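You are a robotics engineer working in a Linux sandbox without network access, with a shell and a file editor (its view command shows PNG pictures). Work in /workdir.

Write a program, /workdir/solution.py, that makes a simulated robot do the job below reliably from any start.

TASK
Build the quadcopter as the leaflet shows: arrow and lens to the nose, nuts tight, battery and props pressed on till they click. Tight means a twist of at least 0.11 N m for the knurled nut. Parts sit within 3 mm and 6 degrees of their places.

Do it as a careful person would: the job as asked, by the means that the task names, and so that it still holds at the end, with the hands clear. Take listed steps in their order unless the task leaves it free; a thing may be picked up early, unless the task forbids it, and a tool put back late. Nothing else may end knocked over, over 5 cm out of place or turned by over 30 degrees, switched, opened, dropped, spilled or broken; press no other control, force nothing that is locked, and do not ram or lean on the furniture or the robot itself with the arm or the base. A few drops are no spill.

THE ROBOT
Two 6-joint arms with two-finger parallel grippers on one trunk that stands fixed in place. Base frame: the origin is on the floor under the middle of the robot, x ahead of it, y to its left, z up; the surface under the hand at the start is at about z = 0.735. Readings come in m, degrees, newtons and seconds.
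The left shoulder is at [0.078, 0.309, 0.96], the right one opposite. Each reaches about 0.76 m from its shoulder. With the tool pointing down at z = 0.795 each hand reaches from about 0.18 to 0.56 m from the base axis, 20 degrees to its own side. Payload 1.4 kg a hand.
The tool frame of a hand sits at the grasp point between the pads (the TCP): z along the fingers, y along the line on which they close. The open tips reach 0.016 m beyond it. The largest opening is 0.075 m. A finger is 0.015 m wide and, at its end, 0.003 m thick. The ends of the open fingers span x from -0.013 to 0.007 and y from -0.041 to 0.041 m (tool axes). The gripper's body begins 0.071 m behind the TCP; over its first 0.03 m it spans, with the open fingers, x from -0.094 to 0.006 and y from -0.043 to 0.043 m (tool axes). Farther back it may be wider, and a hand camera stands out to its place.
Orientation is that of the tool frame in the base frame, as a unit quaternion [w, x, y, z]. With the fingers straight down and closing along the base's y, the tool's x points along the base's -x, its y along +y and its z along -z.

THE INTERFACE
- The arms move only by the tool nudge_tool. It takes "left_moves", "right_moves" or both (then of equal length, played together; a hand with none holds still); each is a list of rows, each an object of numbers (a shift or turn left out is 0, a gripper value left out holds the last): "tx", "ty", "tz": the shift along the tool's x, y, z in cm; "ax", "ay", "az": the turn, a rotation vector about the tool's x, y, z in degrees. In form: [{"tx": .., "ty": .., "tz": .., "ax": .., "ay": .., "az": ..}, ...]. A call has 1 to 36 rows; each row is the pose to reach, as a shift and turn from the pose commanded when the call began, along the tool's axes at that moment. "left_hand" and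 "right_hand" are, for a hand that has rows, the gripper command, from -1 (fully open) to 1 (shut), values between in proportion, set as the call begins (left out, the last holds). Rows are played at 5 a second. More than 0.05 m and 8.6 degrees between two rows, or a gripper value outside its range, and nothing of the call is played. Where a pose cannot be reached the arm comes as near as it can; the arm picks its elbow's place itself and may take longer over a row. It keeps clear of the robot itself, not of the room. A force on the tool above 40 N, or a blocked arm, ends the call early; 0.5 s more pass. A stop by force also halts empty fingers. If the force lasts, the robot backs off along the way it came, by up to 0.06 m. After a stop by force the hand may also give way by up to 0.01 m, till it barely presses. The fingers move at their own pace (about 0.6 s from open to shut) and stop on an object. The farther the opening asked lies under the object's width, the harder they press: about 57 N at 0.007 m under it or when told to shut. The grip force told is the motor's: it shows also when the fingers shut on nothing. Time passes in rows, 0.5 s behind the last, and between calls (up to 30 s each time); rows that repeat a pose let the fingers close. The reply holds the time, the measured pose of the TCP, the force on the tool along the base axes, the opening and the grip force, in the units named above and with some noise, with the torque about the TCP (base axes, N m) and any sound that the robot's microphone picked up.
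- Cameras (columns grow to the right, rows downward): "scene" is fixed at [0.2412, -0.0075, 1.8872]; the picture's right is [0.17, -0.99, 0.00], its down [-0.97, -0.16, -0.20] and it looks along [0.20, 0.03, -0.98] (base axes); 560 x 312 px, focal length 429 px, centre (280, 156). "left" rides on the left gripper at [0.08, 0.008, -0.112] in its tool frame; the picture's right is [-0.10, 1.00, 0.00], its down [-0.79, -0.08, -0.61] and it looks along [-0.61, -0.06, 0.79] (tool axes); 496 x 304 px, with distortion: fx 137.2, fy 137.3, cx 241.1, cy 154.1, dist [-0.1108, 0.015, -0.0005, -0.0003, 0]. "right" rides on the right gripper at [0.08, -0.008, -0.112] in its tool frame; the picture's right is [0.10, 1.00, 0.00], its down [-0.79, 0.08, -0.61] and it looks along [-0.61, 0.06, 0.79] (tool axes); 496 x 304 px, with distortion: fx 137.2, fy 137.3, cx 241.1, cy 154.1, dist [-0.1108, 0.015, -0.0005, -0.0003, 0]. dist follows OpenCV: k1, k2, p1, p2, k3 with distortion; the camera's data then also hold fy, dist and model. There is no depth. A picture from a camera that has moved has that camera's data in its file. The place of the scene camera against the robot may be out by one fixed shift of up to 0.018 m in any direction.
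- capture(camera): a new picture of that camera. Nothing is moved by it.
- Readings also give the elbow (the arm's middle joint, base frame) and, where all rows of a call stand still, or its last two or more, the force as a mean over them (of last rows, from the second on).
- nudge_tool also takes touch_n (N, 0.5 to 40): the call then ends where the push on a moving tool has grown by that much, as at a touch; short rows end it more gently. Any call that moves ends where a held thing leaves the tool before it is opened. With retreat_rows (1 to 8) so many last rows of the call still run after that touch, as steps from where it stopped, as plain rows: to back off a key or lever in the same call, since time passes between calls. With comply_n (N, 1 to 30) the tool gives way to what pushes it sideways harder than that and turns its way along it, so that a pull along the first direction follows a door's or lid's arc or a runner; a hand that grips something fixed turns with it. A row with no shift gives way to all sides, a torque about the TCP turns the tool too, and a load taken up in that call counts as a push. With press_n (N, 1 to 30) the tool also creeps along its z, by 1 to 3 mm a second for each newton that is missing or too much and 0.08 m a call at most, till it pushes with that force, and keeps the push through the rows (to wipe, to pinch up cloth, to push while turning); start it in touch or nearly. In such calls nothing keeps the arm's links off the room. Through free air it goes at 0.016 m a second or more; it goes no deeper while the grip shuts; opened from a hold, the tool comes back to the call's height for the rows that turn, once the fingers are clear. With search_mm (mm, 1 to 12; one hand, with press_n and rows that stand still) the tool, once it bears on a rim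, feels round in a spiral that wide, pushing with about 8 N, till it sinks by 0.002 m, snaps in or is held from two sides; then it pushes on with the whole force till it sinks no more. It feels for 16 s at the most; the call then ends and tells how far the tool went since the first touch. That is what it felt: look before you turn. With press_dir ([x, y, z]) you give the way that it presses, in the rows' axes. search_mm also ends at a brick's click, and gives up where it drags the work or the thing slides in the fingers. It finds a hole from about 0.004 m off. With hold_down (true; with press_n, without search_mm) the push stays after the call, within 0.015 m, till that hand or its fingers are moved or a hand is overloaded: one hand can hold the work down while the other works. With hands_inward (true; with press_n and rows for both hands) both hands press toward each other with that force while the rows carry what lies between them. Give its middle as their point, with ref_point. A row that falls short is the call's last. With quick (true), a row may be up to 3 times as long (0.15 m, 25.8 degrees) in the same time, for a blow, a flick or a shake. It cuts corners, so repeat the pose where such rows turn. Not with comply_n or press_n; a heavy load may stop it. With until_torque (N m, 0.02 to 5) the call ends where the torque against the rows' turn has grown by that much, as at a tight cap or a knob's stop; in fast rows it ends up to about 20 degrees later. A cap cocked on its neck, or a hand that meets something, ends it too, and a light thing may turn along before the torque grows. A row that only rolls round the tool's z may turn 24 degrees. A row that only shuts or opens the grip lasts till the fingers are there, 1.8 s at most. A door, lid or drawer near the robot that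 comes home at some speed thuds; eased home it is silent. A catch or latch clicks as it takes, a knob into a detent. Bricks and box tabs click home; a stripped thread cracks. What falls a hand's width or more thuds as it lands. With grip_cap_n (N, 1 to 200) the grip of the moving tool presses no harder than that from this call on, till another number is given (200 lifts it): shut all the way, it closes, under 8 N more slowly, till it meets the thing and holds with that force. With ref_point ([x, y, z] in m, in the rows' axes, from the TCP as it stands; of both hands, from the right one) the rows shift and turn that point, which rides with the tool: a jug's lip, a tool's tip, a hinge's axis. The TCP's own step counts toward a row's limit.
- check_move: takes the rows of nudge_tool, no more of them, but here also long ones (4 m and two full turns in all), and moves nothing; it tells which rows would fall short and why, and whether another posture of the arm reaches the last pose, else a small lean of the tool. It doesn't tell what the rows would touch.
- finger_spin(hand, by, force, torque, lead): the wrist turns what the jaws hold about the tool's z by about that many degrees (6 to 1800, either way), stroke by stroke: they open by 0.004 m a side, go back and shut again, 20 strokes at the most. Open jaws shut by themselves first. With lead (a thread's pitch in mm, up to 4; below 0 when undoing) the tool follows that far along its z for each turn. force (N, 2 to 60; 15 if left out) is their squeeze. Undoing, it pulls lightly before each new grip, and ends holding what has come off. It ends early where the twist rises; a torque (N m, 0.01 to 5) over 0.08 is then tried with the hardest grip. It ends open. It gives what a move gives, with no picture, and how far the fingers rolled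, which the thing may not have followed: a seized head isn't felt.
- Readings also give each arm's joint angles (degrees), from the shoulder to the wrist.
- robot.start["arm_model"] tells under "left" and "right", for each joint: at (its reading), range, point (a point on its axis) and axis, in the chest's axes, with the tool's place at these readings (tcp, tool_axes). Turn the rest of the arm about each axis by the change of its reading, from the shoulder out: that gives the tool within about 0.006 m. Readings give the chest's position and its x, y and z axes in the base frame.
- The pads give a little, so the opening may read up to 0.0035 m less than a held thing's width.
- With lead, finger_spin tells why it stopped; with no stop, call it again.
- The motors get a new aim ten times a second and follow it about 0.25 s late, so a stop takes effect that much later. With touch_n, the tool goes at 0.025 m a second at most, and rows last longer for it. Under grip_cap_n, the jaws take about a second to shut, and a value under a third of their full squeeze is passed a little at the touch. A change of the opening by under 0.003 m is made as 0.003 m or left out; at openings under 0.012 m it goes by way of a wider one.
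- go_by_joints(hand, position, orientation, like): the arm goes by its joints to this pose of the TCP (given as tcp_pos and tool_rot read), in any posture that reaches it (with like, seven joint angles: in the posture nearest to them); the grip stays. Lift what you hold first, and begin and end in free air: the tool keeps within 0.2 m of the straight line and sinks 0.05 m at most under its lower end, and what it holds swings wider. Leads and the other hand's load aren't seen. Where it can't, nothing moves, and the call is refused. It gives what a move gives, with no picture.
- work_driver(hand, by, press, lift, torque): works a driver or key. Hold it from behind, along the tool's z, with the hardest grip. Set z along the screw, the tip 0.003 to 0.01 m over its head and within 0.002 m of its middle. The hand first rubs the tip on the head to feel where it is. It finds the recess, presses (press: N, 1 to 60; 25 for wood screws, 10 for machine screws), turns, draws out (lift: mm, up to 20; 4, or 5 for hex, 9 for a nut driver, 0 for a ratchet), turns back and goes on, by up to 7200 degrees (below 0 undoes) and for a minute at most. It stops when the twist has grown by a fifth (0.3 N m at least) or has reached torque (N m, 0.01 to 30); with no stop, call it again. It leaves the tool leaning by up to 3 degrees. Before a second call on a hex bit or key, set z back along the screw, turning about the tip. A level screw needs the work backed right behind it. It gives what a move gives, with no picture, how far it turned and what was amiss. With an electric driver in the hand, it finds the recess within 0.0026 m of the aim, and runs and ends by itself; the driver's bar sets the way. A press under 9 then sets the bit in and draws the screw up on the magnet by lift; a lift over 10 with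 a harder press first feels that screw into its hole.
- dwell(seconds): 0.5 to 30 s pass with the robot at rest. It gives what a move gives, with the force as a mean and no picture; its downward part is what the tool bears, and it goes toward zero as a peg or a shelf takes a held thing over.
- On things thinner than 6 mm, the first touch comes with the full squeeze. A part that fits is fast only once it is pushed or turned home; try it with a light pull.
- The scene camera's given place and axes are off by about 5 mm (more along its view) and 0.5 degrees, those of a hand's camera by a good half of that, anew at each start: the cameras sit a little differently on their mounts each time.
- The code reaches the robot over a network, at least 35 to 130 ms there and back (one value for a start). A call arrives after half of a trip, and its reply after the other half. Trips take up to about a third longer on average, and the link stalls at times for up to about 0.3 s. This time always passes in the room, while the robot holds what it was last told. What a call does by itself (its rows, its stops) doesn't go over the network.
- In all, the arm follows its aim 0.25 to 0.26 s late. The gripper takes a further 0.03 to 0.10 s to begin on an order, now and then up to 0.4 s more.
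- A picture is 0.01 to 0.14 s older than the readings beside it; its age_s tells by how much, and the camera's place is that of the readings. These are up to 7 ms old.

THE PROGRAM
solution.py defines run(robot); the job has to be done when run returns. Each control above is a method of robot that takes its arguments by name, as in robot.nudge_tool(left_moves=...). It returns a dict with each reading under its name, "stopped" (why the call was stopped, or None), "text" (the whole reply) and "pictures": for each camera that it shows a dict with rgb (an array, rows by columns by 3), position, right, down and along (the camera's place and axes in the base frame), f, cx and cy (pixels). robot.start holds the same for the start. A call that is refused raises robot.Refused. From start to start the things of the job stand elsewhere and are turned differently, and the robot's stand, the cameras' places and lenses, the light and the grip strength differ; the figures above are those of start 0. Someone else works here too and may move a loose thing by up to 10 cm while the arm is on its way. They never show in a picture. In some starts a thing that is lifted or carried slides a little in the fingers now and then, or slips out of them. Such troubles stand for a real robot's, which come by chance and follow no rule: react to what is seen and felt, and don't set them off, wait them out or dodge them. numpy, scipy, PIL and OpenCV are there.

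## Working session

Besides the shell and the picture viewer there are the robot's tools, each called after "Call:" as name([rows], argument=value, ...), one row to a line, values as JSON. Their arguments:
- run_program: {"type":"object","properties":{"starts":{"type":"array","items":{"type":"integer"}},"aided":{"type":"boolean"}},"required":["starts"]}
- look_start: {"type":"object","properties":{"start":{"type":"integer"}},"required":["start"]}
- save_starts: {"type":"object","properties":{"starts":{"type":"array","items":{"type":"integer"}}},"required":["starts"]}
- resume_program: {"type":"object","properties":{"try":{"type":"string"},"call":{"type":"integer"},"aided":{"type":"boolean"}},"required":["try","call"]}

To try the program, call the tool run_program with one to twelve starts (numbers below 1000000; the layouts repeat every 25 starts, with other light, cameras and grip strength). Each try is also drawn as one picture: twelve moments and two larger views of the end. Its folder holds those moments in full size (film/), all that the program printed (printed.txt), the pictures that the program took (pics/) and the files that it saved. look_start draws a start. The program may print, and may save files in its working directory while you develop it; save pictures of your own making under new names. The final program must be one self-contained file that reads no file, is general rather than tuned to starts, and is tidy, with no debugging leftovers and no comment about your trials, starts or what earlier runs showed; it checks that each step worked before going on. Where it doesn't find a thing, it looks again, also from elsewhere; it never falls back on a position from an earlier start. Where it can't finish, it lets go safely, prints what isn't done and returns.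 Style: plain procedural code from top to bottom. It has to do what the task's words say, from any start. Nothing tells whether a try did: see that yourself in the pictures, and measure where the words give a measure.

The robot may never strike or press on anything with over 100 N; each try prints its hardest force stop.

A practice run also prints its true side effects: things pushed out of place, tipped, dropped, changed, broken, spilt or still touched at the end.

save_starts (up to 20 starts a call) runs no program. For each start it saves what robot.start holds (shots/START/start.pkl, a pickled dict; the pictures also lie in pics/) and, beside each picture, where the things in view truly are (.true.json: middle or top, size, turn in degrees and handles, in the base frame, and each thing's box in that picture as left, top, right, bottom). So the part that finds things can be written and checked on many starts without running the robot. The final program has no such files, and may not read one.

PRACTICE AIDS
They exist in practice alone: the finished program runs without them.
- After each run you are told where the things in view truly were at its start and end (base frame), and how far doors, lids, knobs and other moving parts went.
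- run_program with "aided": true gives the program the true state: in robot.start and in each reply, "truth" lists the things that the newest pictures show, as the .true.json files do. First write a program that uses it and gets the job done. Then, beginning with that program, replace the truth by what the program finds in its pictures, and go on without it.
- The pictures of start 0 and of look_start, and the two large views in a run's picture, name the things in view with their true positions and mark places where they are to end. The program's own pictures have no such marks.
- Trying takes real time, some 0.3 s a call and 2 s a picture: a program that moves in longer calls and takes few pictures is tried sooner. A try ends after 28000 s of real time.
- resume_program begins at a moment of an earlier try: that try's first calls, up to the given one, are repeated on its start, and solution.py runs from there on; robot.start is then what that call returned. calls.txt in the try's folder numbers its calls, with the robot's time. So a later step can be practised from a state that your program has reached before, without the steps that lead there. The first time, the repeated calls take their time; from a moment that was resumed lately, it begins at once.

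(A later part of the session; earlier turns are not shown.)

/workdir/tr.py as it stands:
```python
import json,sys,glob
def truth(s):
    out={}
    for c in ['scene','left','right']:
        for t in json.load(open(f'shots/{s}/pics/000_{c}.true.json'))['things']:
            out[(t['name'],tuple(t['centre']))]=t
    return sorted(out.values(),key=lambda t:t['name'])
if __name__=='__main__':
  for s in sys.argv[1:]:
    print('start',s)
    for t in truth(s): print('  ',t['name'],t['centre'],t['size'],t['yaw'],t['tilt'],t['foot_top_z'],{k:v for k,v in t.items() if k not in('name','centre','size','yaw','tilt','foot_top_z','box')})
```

```bash
cd /workdir; python3 - <<'E'
import cv2,numpy as np
for g in range(7):
    ims=[]
    for s in range(g*4+2,g*4+6):
        im=cv2.imread(f'shots/{s}/pics/000_scene.png')
        im=cv2.resize(im,None,fx=1.75,fy=1.75,interpolation=cv2.INTER_CUBIC)
        cv2.putText(im,str(s),(10,40),0,1.3,(0,255,255),2)
        ims.append(im)
    cv2.imwrite(f'v/g{g}.png',np.vstack([np.hstack(ims[:2]),np.hstack(ims[2:])]))
E
python3 - <<'E'
import sys; sys.path.insert(0,'/workdir')
import os; os.chdir('/workdir')
from tr import truth
import collections
d=collections.defaultdict(list)
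for s in range(25):
    for t in truth(s): d[t['name']].append((s,t['centre'],t['yaw'],t['tilt'],t['foot_top_z']))
for k,v in d.items():
    print(k)
    for x in v: print('   ',*x)
E
```

```text
arm clamp plate
    0 [0.385, 0.18, 0.757] -90.0 0 [0.756, 0.759]
    1 [0.385, 0.18, 0.757] -90.0 0 [0.756, 0.759]
    2 [0.335, 0.13, 0.757] -90.0 0 [0.756, 0.759]
    3 [0.435, 0.28, 0.757] -90.0 0 [0.756, 0.759]
    4 [0.435, 0.23, 0.757] -90.0 0 [0.756, 0.759]
    5 [0.335, 0.13, 0.757] -90.0 0 [0.756, 0.759]
    6 [0.385, 0.13, 0.757] -90.0 0 [0.756, 0.759]
    7 [0.335, 0.08, 0.757] -90.0 0 [0.756, 0.759]
    8 [0.435, 0.13, 0.757] -90.0 0 [0.756, 0.759]
    9 [0.435, 0.18, 0.757] -90.0 0 [0.756, 0.759]
    10 [0.335, 0.08, 0.757] -90.0 0 [0.756, 0.759]
    11 [0.335, 0.18, 0.757] -90.0 0 [0.756, 0.759]
    12 [0.385, 0.13, 0.757] -90.0 0 [0.756, 0.759]
    13 [0.385, 0.13, 0.757] -90.0 0 [0.756, 0.759]
    14 [0.435, 0.18, 0.757] -90.0 0 [0.756, 0.759]
    15 [0.385, 0.18, 0.757] -90.0 0 [0.756, 0.759]
    16 [0.335, 0.23, 0.757] -90.0 0 [0.756, 0.759]
    17 [0.435, 0.18, 0.757] -90.0 0 [0.756, 0.759]
    18 [0.335, 0.13, 0.757] -90.0 0 [0.756, 0.759]
    19 [0.385, 0.13, 0.757] -90.0 0 [0.756, 0.759]
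    20 [0.485, 0.18, 0.757] -90.0 0 [0.756, 0.759]
    21 [0.485, 0.13, 0.757] -90.0 0 [0.756, 0.759]
    22 [0.335, 0.28, 0.757] -90.0 0 [0.756, 0.759]
    23 [0.435, 0.13, 0.757] -90.0 0 [0.756, 0.759]
    24 [0.335, 0.18, 0.757] -90.0 0 [0.756, 0.759]
autopilot board
    0 [0.584, 0.087, 0.751] 45.0 0 [0.747, 0.755]
    1 [0.54, 0.071, 0.751] -103.0 0 [0.747, 0.755]
    2 [0.511, 0.234, 0.751] 92.0 0 [0.747, 0.755]
    3 [0.605, 0.289, 0.756] 118.0 7 [0.749, 0.762]
    4 [0.636, 0.205, 0.754] -128.0 8 [0.746, 0.762]
    5 [0.515, 0.13, 0.757] -90.0 0 [0.753, 0.761]
    6 [0.541, 0.109, 0.754] 17.0 8 [0.746, 0.762]
    7 [0.536, -0.001, 0.751] 14.0 0 [0.747, 0.755]
    8 [0.636, 0.06, 0.751] -57.0 0 [0.747, 0.755]
    9 [0.615, 0.18, 0.757] -90.0 0 [0.753, 0.761]
    10 [0.544, 0.038, 0.751] -57.0 0 [0.747, 0.755]
    11 [0.515, 0.18, 0.757] -90.0 0 [0.753, 0.761]
    12 [0.614, 0.335, 0.751] -175.0 0 [0.747, 0.755]
    13 [0.559, 0.01, 0.751] -102.0 0 [0.747, 0.755]
    14 [0.59, 0.205, 0.753] -132.0 7 [0.747, 0.759]
    15 [0.545, 0.151, 0.754] 7.0 8 [0.746, 0.762]
    16 [0.515, 0.23, 0.757] -90.0 0 [0.753, 0.761]
    17 [0.64, 0.17, 0.755] -16.0 11 [0.747, 0.763]
    18 [0.505, 0.044, 0.751] -137.0 0 [0.747, 0.755]
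    19 [0.565, 0.13, 0.757] -90.0 0 [0.753, 0.761]
    20 [0.642, 0.122, 0.751] 99.0 0 [0.747, 0.755]
    21 [0.688, 0.155, 0.754] -2.0 8 [0.746, 0.762]
    22 [0.535, 0.313, 0.754] 105.0 8 [0.746, 0.762]
    23 [0.635, 0.011, 0.751] 124.0 0 [0.747, 0.755]
    24 [0.579, 0.359, 0.751] 130.0 0 [0.747, 0.755]
clip-in battery
    0 [0.579, -0.423, 0.761] -148.0 0 [0.747, 0.775]
    1 [0.584, -0.445, 0.761] -159.0 0 [0.747, 0.775]
    2 [0.503, -0.356, 0.761] 108.0 0 [0.747, 0.775]
    3 [0.613, -0.238, 0.761] 152.0 0 [0.747, 0.775]
    4 [0.632, -0.345, 0.761] 125.0 0 [0.747, 0.775]
    5 [0.53, -0.373, 0.761] 48.0 0 [0.747, 0.775]
    6 [0.579, -0.492, 0.761] 69.0 0 [0.747, 0.775]
    7 [0.492, -0.518, 0.761] -17.0 0 [0.747, 0.775]
    8 [0.637, -0.478, 0.761] -144.0 0 [0.747, 0.775]
    9 [0.597, -0.398, 0.761] 165.0 0 [0.747, 0.775]
    10 [0.528, -0.425, 0.761] 99.0 0 [0.747, 0.775]
    11 [0.505, -0.353, 0.761] 31.0 0 [0.747, 0.775]
    12 [0.567, -0.377, 0.761] 136.0 0 [0.747, 0.775]
    13 [0.568, -0.372, 0.761] 104.0 0 [0.747, 0.775]
    14 [0.648, -0.451, 0.761] 94.0 0 [0.747, 0.775]
    15 [0.565, -0.455, 0.761] 133.0 0 [0.747, 0.775]
    16 [0.535, -0.34, 0.761] 15.0 0 [0.747, 0.775]
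    17 [0.624, -0.439, 0.761] -114.0 0 [0.747, 0.775]
    18 [0.547, -0.484, 0.761] 176.0 0 [0.747, 0.775]
    19 [0.568, -0.352, 0.761] -90.0 0 [0.747, 0.775]
    20 [0.654, -0.112, 0.761] -27.0 0 [0.747, 0.775]
    21 [0.689, -0.378, 0.761] 137.0 0 [0.747, 0.775]
    22 [0.54, -0.226, 0.761] -180.0 0 [0.747, 0.775]
    23 [0.64, -0.405, 0.761] -100.0 0 [0.747, 0.775]
    24 [0.514, -0.456, 0.761] -13.0 0 [0.747, 0.775]
green push-on prop
    0 [0.504, -0.139, 0.754] -34.0 90 [0.747, 0.762]
    0 [0.407, -0.209, 0.754] -96.0 90 [0.747, 0.762]
    1 [0.501, -0.124, 0.754] -154.0 90 [0.747, 0.762]
    1 [0.453, -0.383, 0.754] 106.0 90 [0.747, 0.762]
    2 [0.392, -0.425, 0.757] -90.0 0 [0.747, 0.766]
    3 [0.497, -0.297, 0.754] 83.0 90 [0.747, 0.762]
    3 [0.43, 0.003, 0.754] -41.0 90 [0.747, 0.762]
    4 [0.374, -0.293, 0.754] -60.0 90 [0.747, 0.762]
    4 [0.446, -0.325, 0.757] -90.0 0 [0.747, 0.766]
    5 [0.476, -0.503, 0.754] -85.0 90 [0.747, 0.762]
    6 [0.45, -0.484, 0.754] 100.0 90 [0.747, 0.762]
    7 [0.31, -0.281, 0.754] 0.0 90 [0.747, 0.762]
    8 [0.52, -0.518, 0.754] 1.0 90 [0.747, 0.762]
    8 [0.446, -0.425, 0.757] -90.0 0 [0.747, 0.766]
    9 [0.486, -0.253, 0.754] 153.0 90 [0.746, 0.763]
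    10 [0.491, -0.564, 0.754] 71.0 90 [0.747, 0.762]
    11 [0.393, -0.253, 0.754] -22.0 90 [0.747, 0.762]
    12 [0.442, -0.425, 0.757] -90.0 0 [0.747, 0.766]
    13 [0.438, -0.463, 0.754] 96.0 90 [0.747, 0.762]
    14 [0.532, -0.147, 0.754] -92.0 90 [0.747, 0.762]
    15 [0.411, -0.349, 0.754] -80.0 90 [0.747, 0.762]
    16 [0.392, -0.325, 0.757] -90.0 0 [0.747, 0.766]
    16 [0.32, -0.035, 0.754] -32.0 90 [0.746, 0.763]
    17 [0.486, -0.354, 0.754] -74.0 90 [0.747, 0.762]
    17 [0.402, -0.295, 0.754] -103.0 90 [0.746, 0.763]
    18 [0.385, -0.268, 0.754] 2.0 90 [0.747, 0.762]
    19 [0.506, -0.248, 0.754] 90.0 90 [0.747, 0.762]
    20 [0.511, -0.168, 0.754] 16.0 90 [0.747, 0.762]
    20 [0.496, -0.375, 0.757] -90.0 0 [0.747, 0.766]
    21 [0.542, -0.425, 0.757] -90.0 0 [0.747, 0.766]
    22 [0.357, -0.193, 0.754] 92.0 90 [0.747, 0.762]
    22 [0.455, -0.02, 0.754] 143.0 90 [0.747, 0.762]
    23 [0.575, -0.505, 0.754] -80.0 90 [0.747, 0.762]
    24 [0.392, -0.375, 0.757] -90.0 0 [0.747, 0.766]
knurled nut
    0 [0.397, 0.093, 0.753] 0.0 0 [0.747, 0.759]
    0 [0.503, -0.249, 0.753] -12.0 0 [0.747, 0.759]
    1 [0.513, -0.226, 0.753] -177.0 0 [0.747, 0.759]
    1 [0.345, -0.155, 0.753] 28.0 0 [0.747, 0.759]
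    2 [0.434, -0.004, 0.753] -96.0 0 [0.747, 0.759]
    2 [0.335, -0.163, 0.753] -45.0 0 [0.747, 0.759]
    2 [0.48, -0.145, 0.753] -2.0 0 [0.747, 0.759]
    2 [0.399, -0.181, 0.753] -133.0 0 [0.747, 0.759]
    3 [0.449, -0.368, 0.753] -106.0 0 [0.747, 0.759]
    3 [0.446, 0.108, 0.753] -73.0 0 [0.747, 0.759]
    5 [0.335, -0.21, 0.753] -117.0 0 [0.747, 0.759]
    5 [0.27, -0.125, 0.753] -80.0 0 [0.747, 0.759]
    5 [0.316, -0.165, 0.753] -74.0 0 [0.747, 0.759]
    5 [0.314, -0.487, 0.753] -125.0 0 [0.747, 0.759]
    6 [0.459, -0.231, 0.753] -76.0 0 [0.747, 0.759]
    6 [0.368, -0.339, 0.753] -3.0 0 [0.747, 0.759]
    6 [0.391, 0.023, 0.753] -117.0 0 [0.747, 0.759]
    6 [0.314, -0.023, 0.753] 93.0 0 [0.747, 0.759]
    7 [0.333, -0.193, 0.753] 125.0 0 [0.747, 0.759]
    7 [0.295, -0.032, 0.753] -150.0 0 [0.747, 0.759]
    7 [0.285, -0.577, 0.743] 0.0 90 [0.732, 0.754]
    7 [0.271, -0.323, 0.753] 178.0 0 [0.747, 0.759]
    9 [0.398, -0.061, 0.753] 169.0 0 [0.747, 0.759]
    9 [0.345, -0.044, 0.743] -102.0 90 [0.732, 0.754]
    9 [0.368, 0.015, 0.753] -91.0 0 [0.747, 0.759]
    9 [0.388, -0.135, 0.753] -168.0 0 [0.747, 0.759]
    10 [0.309, -0.061, 0.753] 10.0 0 [0.747, 0.759]
    10 [0.359, -0.229, 0.753] -34.0 0 [0.747, 0.759]
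    10 [0.455, -0.056, 0.753] 165.0 0 [0.747, 0.759]
    10 [0.264, -0.229, 0.753] 23.0 0 [0.747, 0.759]
    11 [0.354, -0.15, 0.753] 104.0 0 [0.747, 0.759]
    11 [0.267, 0.03, 0.753] -158.0 0 [0.747, 0.759]
    11 [0.266, -0.105, 0.753] -19.0 0 [0.747, 0.759]
    12 [0.328, -0.318, 0.753] -157.0 0 [0.747, 0.759]
    12 [0.338, -0.166, 0.753] 161.0 0 [0.747, 0.759]
    12 [0.452, 0.033, 0.753] -164.0 0 [0.747, 0.759]
    12 [0.331, -0.065, 0.753] -86.0 0 [0.747, 0.759]
    13 [0.354, -0.039, 0.753] -125.0 0 [0.747, 0.759]
    13 [0.361, -0.117, 0.753] 166.0 0 [0.747, 0.759]
    13 [0.474, -0.207, 0.753] 152.0 0 [0.747, 0.759]
    13 [0.509, -0.323, 0.753] 151.0 0 [0.747, 0.759]
    14 [0.415, -0.121, 0.753] 20.0 0 [0.747, 0.759]
    14 [0.38, -0.465, 0.753] 126.0 0 [0.747, 0.759]
    14 [0.351, -0.083, 0.741] 27.0 0 [0.735, 0.747]
    15 [0.344, -0.044, 0.753] -129.0 0 [0.747, 0.759]
    15 [0.481, -0.079, 0.753] -4.0 0 [0.747, 0.759]
    15 [0.475, -0.202, 0.753] 47.0 0 [0.747, 0.759]
    15 [0.527, -0.108, 0.753] -38.0 0 [0.747, 0.759]
    16 [0.408, -0.201, 0.753] -126.0 0 [0.747, 0.759]
    18 [0.481, -0.201, 0.753] 145.0 0 [0.747, 0.759]
    18 [0.271, -0.12, 0.753] 132.0 0 [0.747, 0.759]
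    18 [0.353, -0.163, 0.753] 65.0 0 [0.747, 0.759]
    18 [0.282, -0.209, 0.753] 105.0 0 [0.747, 0.759]
    19 [0.396, -0.063, 0.753] -45.0 0 [0.747, 0.759]
    19 [0.454, -0.28, 0.753] 3.0 0 [0.747, 0.759]
    19 [0.3, -0.175, 0.743] -89.0 90 [0.732, 0.754]
    19 [0.341, -0.136, 0.753] -45.0 0 [0.747, 0.759]
    21 [0.527, -0.255, 0.753] -98.0 0 [0.747, 0.759]
    21 [0.458, -0.095, 0.753] 77.0 0 [0.747, 0.759]
    21 [0.55, 0.048, 0.753] 19.0 0 [0.747, 0.759]
    21 [0.501, -0.187, 0.753] -24.0 0 [0.747, 0.759]
    22 [0.272, -0.116, 0.753] -145.0 0 [0.747, 0.759]
    22 [0.251, 0.126, 0.741] 110.0 0 [0.735, 0.747]
    23 [0.535, -0.512, 0.753] 104.0 0 [0.747, 0.759]
    23 [0.53, -0.34, 0.753] -93.0 0 [0.747, 0.759]
    23 [0.431, -0.5, 0.753] 161.0 0 [0.747, 0.759]
    23 [0.478, -0.529, 0.741] -133.0 0 [0.735, 0.747]
    24 [0.268, 0.03, 0.753] -31.0 0 [0.747, 0.759]
    24 [0.436, -0.146, 0.753] 76.0 0 [0.747, 0.759]
    24 [0.275, -0.223, 0.753] -150.0 0 [0.747, 0.759]
    24 [0.266, -0.127, 0.753] -177.0 0 [0.747, 0.759]
motor arm
    0 [0.498, 0.465, 0.746] 176.0 91 [0.727, 0.765]
    0 [0.372, 0.361, 0.762] -71.0 0 [0.747, 0.778]
    0 [0.479, 0.305, 0.762] 90.0 0 [0.747, 0.778]
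    0 [0.541, 0.305, 0.762] 90.0 0 [0.747, 0.778]
    1 [0.355, 0.305, 0.762] 90.0 0 [0.747, 0.778]
    1 [0.457, 0.421, 0.762] -2.0 0 [0.747, 0.778]
    1 [0.479, 0.305, 0.762] 90.0 0 [0.747, 0.778]
    1 [0.596, 0.182, 0.762] 83.0 0 [0.747, 0.778]
    2 [0.307, -0.021, 0.762] 159.0 0 [0.747, 0.778]
    2 [0.328, 0.414, 0.758] -98.0 7 [0.735, 0.782]
    2 [0.451, 0.058, 0.762] 174.0 0 [0.747, 0.778]
    2 [0.546, 0.298, 0.762] 2.0 0 [0.747, 0.778]
    3 [0.373, 0.47, 0.762] -96.0 0 [0.747, 0.778]
    3 [0.458, 0.55, 0.762] -82.0 0 [0.747, 0.778]
    3 [0.529, 0.405, 0.762] 90.0 0 [0.747, 0.778]
    3 [0.622, 0.536, 0.761] 169.0 28 [0.734, 0.788]
    4 [0.39, 0.448, 0.762] 94.0 0 [0.747, 0.778]
    4 [0.467, 0.355, 0.762] 90.0 0 [0.747, 0.778]
    4 [0.529, 0.355, 0.762] 90.0 0 [0.747, 0.778]
    4 [0.591, 0.355, 0.762] 90.0 0 [0.747, 0.778]
    5 [0.31, -0.038, 0.762] 1.0 0 [0.747, 0.778]
    5 [0.475, 0.351, 0.762] 180.0 0 [0.747, 0.778]
    5 [0.32, 0.357, 0.762] -88.0 0 [0.747, 0.778]
    5 [0.491, 0.255, 0.762] 90.0 0 [0.747, 0.778]
    6 [0.384, 0.252, 0.762] 84.0 0 [0.747, 0.778]
    6 [0.405, 0.36, 0.762] 3.0 0 [0.747, 0.778]
    6 [0.47, 0.26, 0.762] -106.0 0 [0.747, 0.778]
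    6 [0.686, 0.309, 0.762] -167.0 0 [0.747, 0.778]
    7 [0.335, 0.186, 0.762] 151.0 0 [0.747, 0.778]
    7 [0.342, 0.341, 0.762] -147.0 0 [0.747, 0.778]
    7 [0.429, 0.205, 0.762] 90.0 0 [0.747, 0.778]
    7 [0.502, 0.287, 0.762] -91.0 0 [0.747, 0.778]
    8 [0.487, 0.41, 0.746] 4.0 91 [0.727, 0.765]
    8 [0.601, 0.254, 0.762] 117.0 0 [0.747, 0.778]
    8 [0.414, 0.287, 0.762] -176.0 0 [0.747, 0.778]
    8 [0.712, 0.344, 0.762] -90.0 0 [0.747, 0.778]
    9 [0.409, 0.364, 0.762] 97.0 0 [0.747, 0.778]
    9 [0.512, 0.391, 0.762] 62.0 0 [0.747, 0.778]
    9 [0.555, 0.073, 0.762] -27.0 0 [0.747, 0.778]
    9 [0.636, 0.427, 0.762] -111.0 0 [0.747, 0.778]
    10 [0.354, -0.05, 0.762] -91.0 0 [0.747, 0.778]
    10 [0.367, 0.205, 0.762] 90.0 0 [0.747, 0.778]
    10 [0.44, 0.205, 0.762] -99.0 0 [0.747, 0.778]
    10 [0.491, 0.205, 0.762] 90.0 0 [0.747, 0.778]
    11 [0.305, 0.305, 0.762] 90.0 0 [0.747, 0.778]
    11 [0.367, 0.305, 0.762] 90.0 0 [0.747, 0.778]
    11 [0.457, 0.282, 0.762] -130.0 0 [0.747, 0.778]
    11 [0.548, 0.393, 0.762] -20.0 0 [0.747, 0.778]
    12 [0.365, 0.358, 0.762] -90.0 0 [0.747, 0.778]
    12 [0.417, 0.255, 0.762] 90.0 0 [0.747, 0.778]
    12 [0.479, 0.255, 0.762] 90.0 0 [0.747, 0.778]
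    12 [0.541, 0.255, 0.762] 90.0 0 [0.747, 0.778]
    13 [0.355, 0.255, 0.762] 90.0 0 [0.747, 0.778]
    13 [0.398, 0.255, 0.762] 91.0 0 [0.747, 0.778]
    13 [0.478, 0.296, 0.762] 102.0 0 [0.747, 0.778]
    13 [0.556, 0.399, 0.762] -102.0 0 [0.747, 0.778]
    14 [0.365, 0.33, 0.762] 82.0 0 [0.747, 0.778]
    14 [0.467, 0.305, 0.762] 90.0 0 [0.747, 0.778]
    14 [0.595, 0.279, 0.762] -164.0 0 [0.747, 0.778]
    14 [0.648, 0.398, 0.762] -161.0 0 [0.747, 0.778]
    15 [0.309, 0.389, 0.762] -85.0 0 [0.747, 0.778]
    15 [0.427, 0.32, 0.762] -85.0 0 [0.747, 0.778]
    15 [0.413, 0.474, 0.746] -175.0 91 [0.727, 0.765]
    15 [0.664, 0.381, 0.762] 172.0 0 [0.747, 0.778]
    16 [0.305, 0.355, 0.762] 90.0 0 [0.747, 0.778]
    16 [0.367, 0.355, 0.762] 90.0 0 [0.747, 0.778]
    16 [0.429, 0.355, 0.762] 90.0 0 [0.747, 0.778]
    16 [0.491, 0.355, 0.762] 90.0 0 [0.747, 0.778]
    17 [0.405, 0.305, 0.762] 90.0 0 [0.747, 0.778]
    17 [0.462, 0.36, 0.762] 94.0 0 [0.747, 0.778]
    17 [0.567, 0.281, 0.762] -170.0 0 [0.747, 0.778]
    17 [0.673, 0.435, 0.762] -130.0 0 [0.747, 0.778]
    18 [0.305, 0.255, 0.762] 90.0 0 [0.747, 0.778]
    18 [0.367, 0.255, 0.762] 90.0 0 [0.747, 0.778]
    18 [0.429, 0.255, 0.762] 90.0 0 [0.747, 0.778]
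    18 [0.534, 0.364, 0.762] -156.0 0 [0.747, 0.778]
    19 [0.488, 0.39, 0.762] -22.0 0 [0.747, 0.778]
    19 [0.417, 0.255, 0.762] 90.0 0 [0.747, 0.778]
    19 [0.495, 0.27, 0.762] 91.0 0 [0.747, 0.778]
    19 [0.541, 0.255, 0.762] 90.0 0 [0.747, 0.778]
    20 [0.455, 0.305, 0.762] 90.0 0 [0.747, 0.778]
    20 [0.517, 0.305, 0.762] 90.0 0 [0.747, 0.778]
    20 [0.579, 0.305, 0.762] 90.0 0 [0.747, 0.778]
    20 [0.641, 0.305, 0.762] 90.0 0 [0.747, 0.778]
    21 [0.43, 0.278, 0.762] 78.0 0 [0.747, 0.778]
    21 [0.517, 0.255, 0.762] 90.0 0 [0.747, 0.778]
    21 [0.579, 0.255, 0.762] 90.0 0 [0.747, 0.778]
    21 [0.752, 0.325, 0.762] -28.0 0 [0.747, 0.778]
    22 [0.301, 0.562, 0.759] -115.0 7 [0.734, 0.783]
    22 [0.367, 0.405, 0.762] 90.0 0 [0.747, 0.778]
    22 [0.429, 0.405, 0.762] 90.0 0 [0.747, 0.778]
    22 [0.468, 0.533, 0.762] -28.0 0 [0.747, 0.778]
    23 [0.372, 0.317, 0.762] -96.0 0 [0.747, 0.778]
    23 [0.467, 0.255, 0.762] 90.0 0 [0.747, 0.778]
    23 [0.529, 0.255, 0.762] 90.0 0 [0.747, 0.778]
    23 [0.642, 0.297, 0.762] 97.0 0 [0.747, 0.778]
    24 [0.341, 0.426, 0.762] -6.0 0 [0.747, 0.778]
    24 [0.377, 0.346, 0.762] -4.0 0 [0.747, 0.778]
    24 [0.46, 0.084, 0.762] 161.0 0 [0.747, 0.778]
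    24 [0.491, 0.305, 0.762] 90.0 0 [0.747, 0.778]
motor driver board
    0 [0.403, 0.024, 0.751] 164.0 0 [0.747, 0.755]
    1 [0.327, -0.037, 0.751] -151.0 0 [0.747, 0.755]
    2 [0.47, 0.132, 0.756] 79.0 4 [0.75, 0.761]
    3 [0.485, 0.19, 0.753] 149.0 4 [0.747, 0.759]
    4 [0.554, 0.198, 0.754] -96.0 8 [0.746, 0.763]
    5 [0.317, -0.097, 0.751] -2.0 0 [0.747, 0.755]
    6 [0.323, 0.052, 0.751] 160.0 0 [0.747, 0.755]
    7 [0.351, -0.041, 0.751] -81.0 0 [0.747, 0.755]
    8 [0.393, -0.021, 0.751] 27.0 0 [0.747, 0.755]
    9 [0.57, -0.117, 0.751] -104.0 0 [0.747, 0.755]
    10 [0.31, 0.261, 0.751] 103.0 0 [0.747, 0.755]
    11 [0.349, 0.059, 0.751] 28.0 0 [0.747, 0.755]
    12 [0.39, 0.046, 0.751] -18.0 0 [0.747, 0.755]
    13 [0.45, -0.151, 0.753] 137.0 4 [0.747, 0.759]
    14 [0.428, -0.023, 0.751] -178.0 0 [0.747, 0.755]
    15 [0.373, 0.05, 0.751] -66.0 0 [0.747, 0.755]
    16 [0.27, 0.48, 0.748] 171.0 12 [0.739, 0.757]
    17 [0.581, 0.093, 0.751] 127.0 0 [0.747, 0.755]
    18 [0.352, -0.042, 0.751] -148.0 0 [0.747, 0.755]
    19 [0.424, -0.166, 0.751] -104.0 0 [0.747, 0.755]
    20 [0.434, 0.019, 0.751] 95.0 0 [0.747, 0.755]
    21 [0.43, -0.019, 0.751] 167.0 0 [0.747, 0.755]
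    22 [0.31, 0.125, 0.751] 101.0 0 [0.747, 0.755]
    23 [0.561, 0.1, 0.754] 81.0 8 [0.746, 0.763]
    24 [0.307, -0.032, 0.751] 32.0 0 [0.747, 0.755]
nose camera
    0 [0.592, 0.338, 0.758] 41.0 0 [0.747, 0.77]
    1 [0.614, 0.364, 0.758] -1.0 0 [0.747, 0.77]
    2 [0.632, -0.071, 0.758] -80.0 0 [0.747, 0.77]
    3 [0.591, 0.459, 0.758] 74.0 0 [0.747, 0.77]
    4 [0.703, 0.419, 0.758] -174.0 0 [0.747, 0.77]
    5 [0.531, 0.073, 0.758] -32.0 0 [0.747, 0.77]
    6 [0.595, 0.18, 0.758] -81.0 0 [0.747, 0.77]
    7 [0.556, 0.105, 0.758] -61.0 0 [0.747, 0.77]
    8 [0.595, 0.362, 0.758] 14.0 0 [0.747, 0.77]
    9 [0.64, 0.253, 0.758] 21.0 0 [0.747, 0.77]
    10 [0.536, 0.27, 0.758] -129.0 0 [0.747, 0.77]
    11 [0.538, 0.24, 0.758] -6.0 0 [0.747, 0.77]
    12 [0.598, 0.275, 0.758] 121.0 0 [0.747, 0.77]
    13 [0.587, 0.188, 0.758] -27.0 0 [0.747, 0.77]
    14 [0.601, 0.091, 0.758] 168.0 0 [0.747, 0.77]
    15 [0.59, 0.07, 0.758] -62.0 0 [0.747, 0.77]
    16 [0.62, 0.413, 0.758] -35.0 0 [0.747, 0.77]
    17 [0.611, 0.334, 0.758] -107.0 0 [0.747, 0.77]
    18 [0.546, 0.203, 0.758] 112.0 0 [0.747, 0.77]
    19 [0.56, 0.027, 0.758] 59.0 0 [0.747, 0.77]
    20 [0.692, 0.283, 0.758] 119.0 0 [0.747, 0.77]
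    21 [0.693, 0.239, 0.758] -69.0 0 [0.747, 0.77]
    22 [0.551, 0.447, 0.758] -21.0 0 [0.747, 0.77]
    23 [0.726, 0.303, 0.758] 141.0 0 [0.747, 0.77]
    24 [0.543, 0.216, 0.758] 133.0 0 [0.747, 0.77]
orange push-on prop
    0 [0.325, -0.346, 0.754] 71.0 90 [0.747, 0.762]
    0 [0.461, -0.469, 0.754] 78.0 90 [0.747, 0.762]
    1 [0.335, -0.382, 0.754] -91.0 90 [0.747, 0.762]
    1 [0.513, -0.338, 0.754] 91.0 90 [0.747, 0.762]
    2 [0.305, -0.303, 0.755] -156.0 93 [0.744, 0.765]
    3 [0.4, -0.275, 0.757] -90.0 0 [0.747, 0.766]
    3 [0.538, -0.275, 0.757] -90.0 0 [0.747, 0.766]
    4 [0.442, -0.429, 0.745] -10.0 153 [0.72, 0.77]
    4 [0.421, -0.085, 0.754] -35.0 90 [0.747, 0.762]
    5 [0.385, -0.408, 0.755] -80.0 94 [0.745, 0.765]
    6 [0.336, -0.467, 0.754] -54.0 90 [0.747, 0.762]
    7 [0.261, -0.452, 0.754] -87.0 90 [0.747, 0.762]
    8 [0.562, -0.186, 0.754] -156.0 90 [0.747, 0.762]
    8 [0.54, -0.332, 0.754] 117.0 90 [0.747, 0.762]
    9 [0.4, -0.375, 0.757] -90.0 0 [0.747, 0.766]
    10 [0.26, -0.544, 0.754] -106.0 90 [0.747, 0.762]
    11 [0.3, -0.375, 0.757] -90.0 0 [0.747, 0.766]
    11 [0.348, -0.4, 0.754] 88.0 90 [0.746, 0.763]
    12 [0.327, -0.462, 0.754] -124.0 90 [0.747, 0.762]
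    13 [0.317, -0.29, 0.754] 75.0 90 [0.747, 0.762]
    14 [0.505, -0.467, 0.754] 172.0 90 [0.747, 0.762]
    14 [0.538, -0.375, 0.757] -90.0 0 [0.747, 0.766]
    15 [0.325, -0.363, 0.754] 95.0 90 [0.747, 0.762]
    16 [0.299, -0.286, 0.754] 30.0 90 [0.747, 0.762]
    16 [0.462, -0.442, 0.745] -178.0 0 [0.735, 0.755]
    17 [0.376, -0.462, 0.754] -67.0 90 [0.747, 0.762]
    17 [0.538, -0.375, 0.757] -90.0 0 [0.747, 0.766]
    18 [0.278, -0.45, 0.754] -75.0 90 [0.747, 0.762]
    19 [0.315, -0.506, 0.754] -89.0 90 [0.747, 0.762]
    20 [0.45, -0.375, 0.757] -90.0 0 [0.747, 0.766]
    20 [0.539, -0.226, 0.754] -179.0 90 [0.747, 0.762]
    21 [0.45, -0.425, 0.757] -90.0 0 [0.747, 0.766]
    22 [0.291, -0.355, 0.754] -111.0 90 [0.747, 0.762]
    22 [0.401, -0.201, 0.754] 84.0 90 [0.747, 0.762]
    23 [0.491, -0.206, 0.754] 1.0 90 [0.747, 0.762]
    24 [0.3, -0.375, 0.757] -90.0 0 [0.747, 0.766]
top deck
    0 [0.592, -0.23, 0.766] -90.0 0 [0.747, 0.785]
    1 [0.592, -0.23, 0.766] -90.0 0 [0.747, 0.785]
    2 [0.542, -0.28, 0.766] -90.0 0 [0.747, 0.785]
    3 [0.593, -0.105, 0.766] 168.0 0 [0.747, 0.785]
    4 [0.613, -0.128, 0.766] -3.0 0 [0.747, 0.785]
    5 [0.521, -0.247, 0.766] -171.0 0 [0.747, 0.785]
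    6 [0.549, -0.296, 0.766] 88.0 0 [0.747, 0.785]
    7 [0.542, -0.33, 0.766] -90.0 0 [0.747, 0.785]
    8 [0.642, -0.28, 0.766] -90.0 0 [0.747, 0.785]
    9 [0.619, -0.247, 0.766] 169.0 0 [0.747, 0.785]
    10 [0.499, -0.245, 0.766] 121.0 0 [0.747, 0.785]
    11 [0.542, -0.23, 0.766] -90.0 0 [0.747, 0.785]
    12 [0.534, -0.262, 0.766] -70.0 0 [0.747, 0.785]
    13 [0.592, -0.28, 0.766] -90.0 0 [0.747, 0.785]
    14 [0.593, -0.23, 0.766] -2.0 0 [0.747, 0.785]
    15 [0.546, -0.234, 0.766] -170.0 0 [0.747, 0.785]
    16 [0.519, -0.19, 0.766] 23.0 0 [0.747, 0.785]
    17 [0.626, -0.213, 0.766] -177.0 0 [0.747, 0.785]
    18 [0.542, -0.28, 0.766] -90.0 0 [0.747, 0.785]
    19 [0.592, -0.28, 0.766] -90.0 0 [0.747, 0.785]
    20 [0.644, -0.441, 0.766] -118.0 0 [0.747, 0.785]
    21 [0.65, -0.179, 0.766] -101.0 0 [0.747, 0.785]
    22 [0.542, -0.13, 0.766] -90.0 0 [0.747, 0.785]
    23 [0.613, -0.253, 0.766] 177.0 0 [0.747, 0.785]
    24 [0.533, -0.282, 0.766] 2.0 0 [0.747, 0.785]
grey project board
    4 [0.555, 0.03, 0.745] -90.0 0 [0.735, 0.756]
    8 [0.555, -0.07, 0.745] -90.0 0 [0.735, 0.756]
    16 [0.455, 0.03, 0.745] -90.0 0 [0.735, 0.756]
    17 [0.555, -0.02, 0.745] -90.0 0 [0.735, 0.756]
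quadcopter bottom plate
    8 [0.579, -0.07, 0.772] -90.0 0 [0.747, 0.798]
    17 [0.579, -0.02, 0.772] -90.0 0 [0.747, 0.798]
carbon arm
    20 [0.349, 0.684, 0.952] 3.0 0 [0.95, 0.955]
drone prop
    20 [0.213, 0.718, 0.953] 8.0 0 [0.95, 0.957]
```

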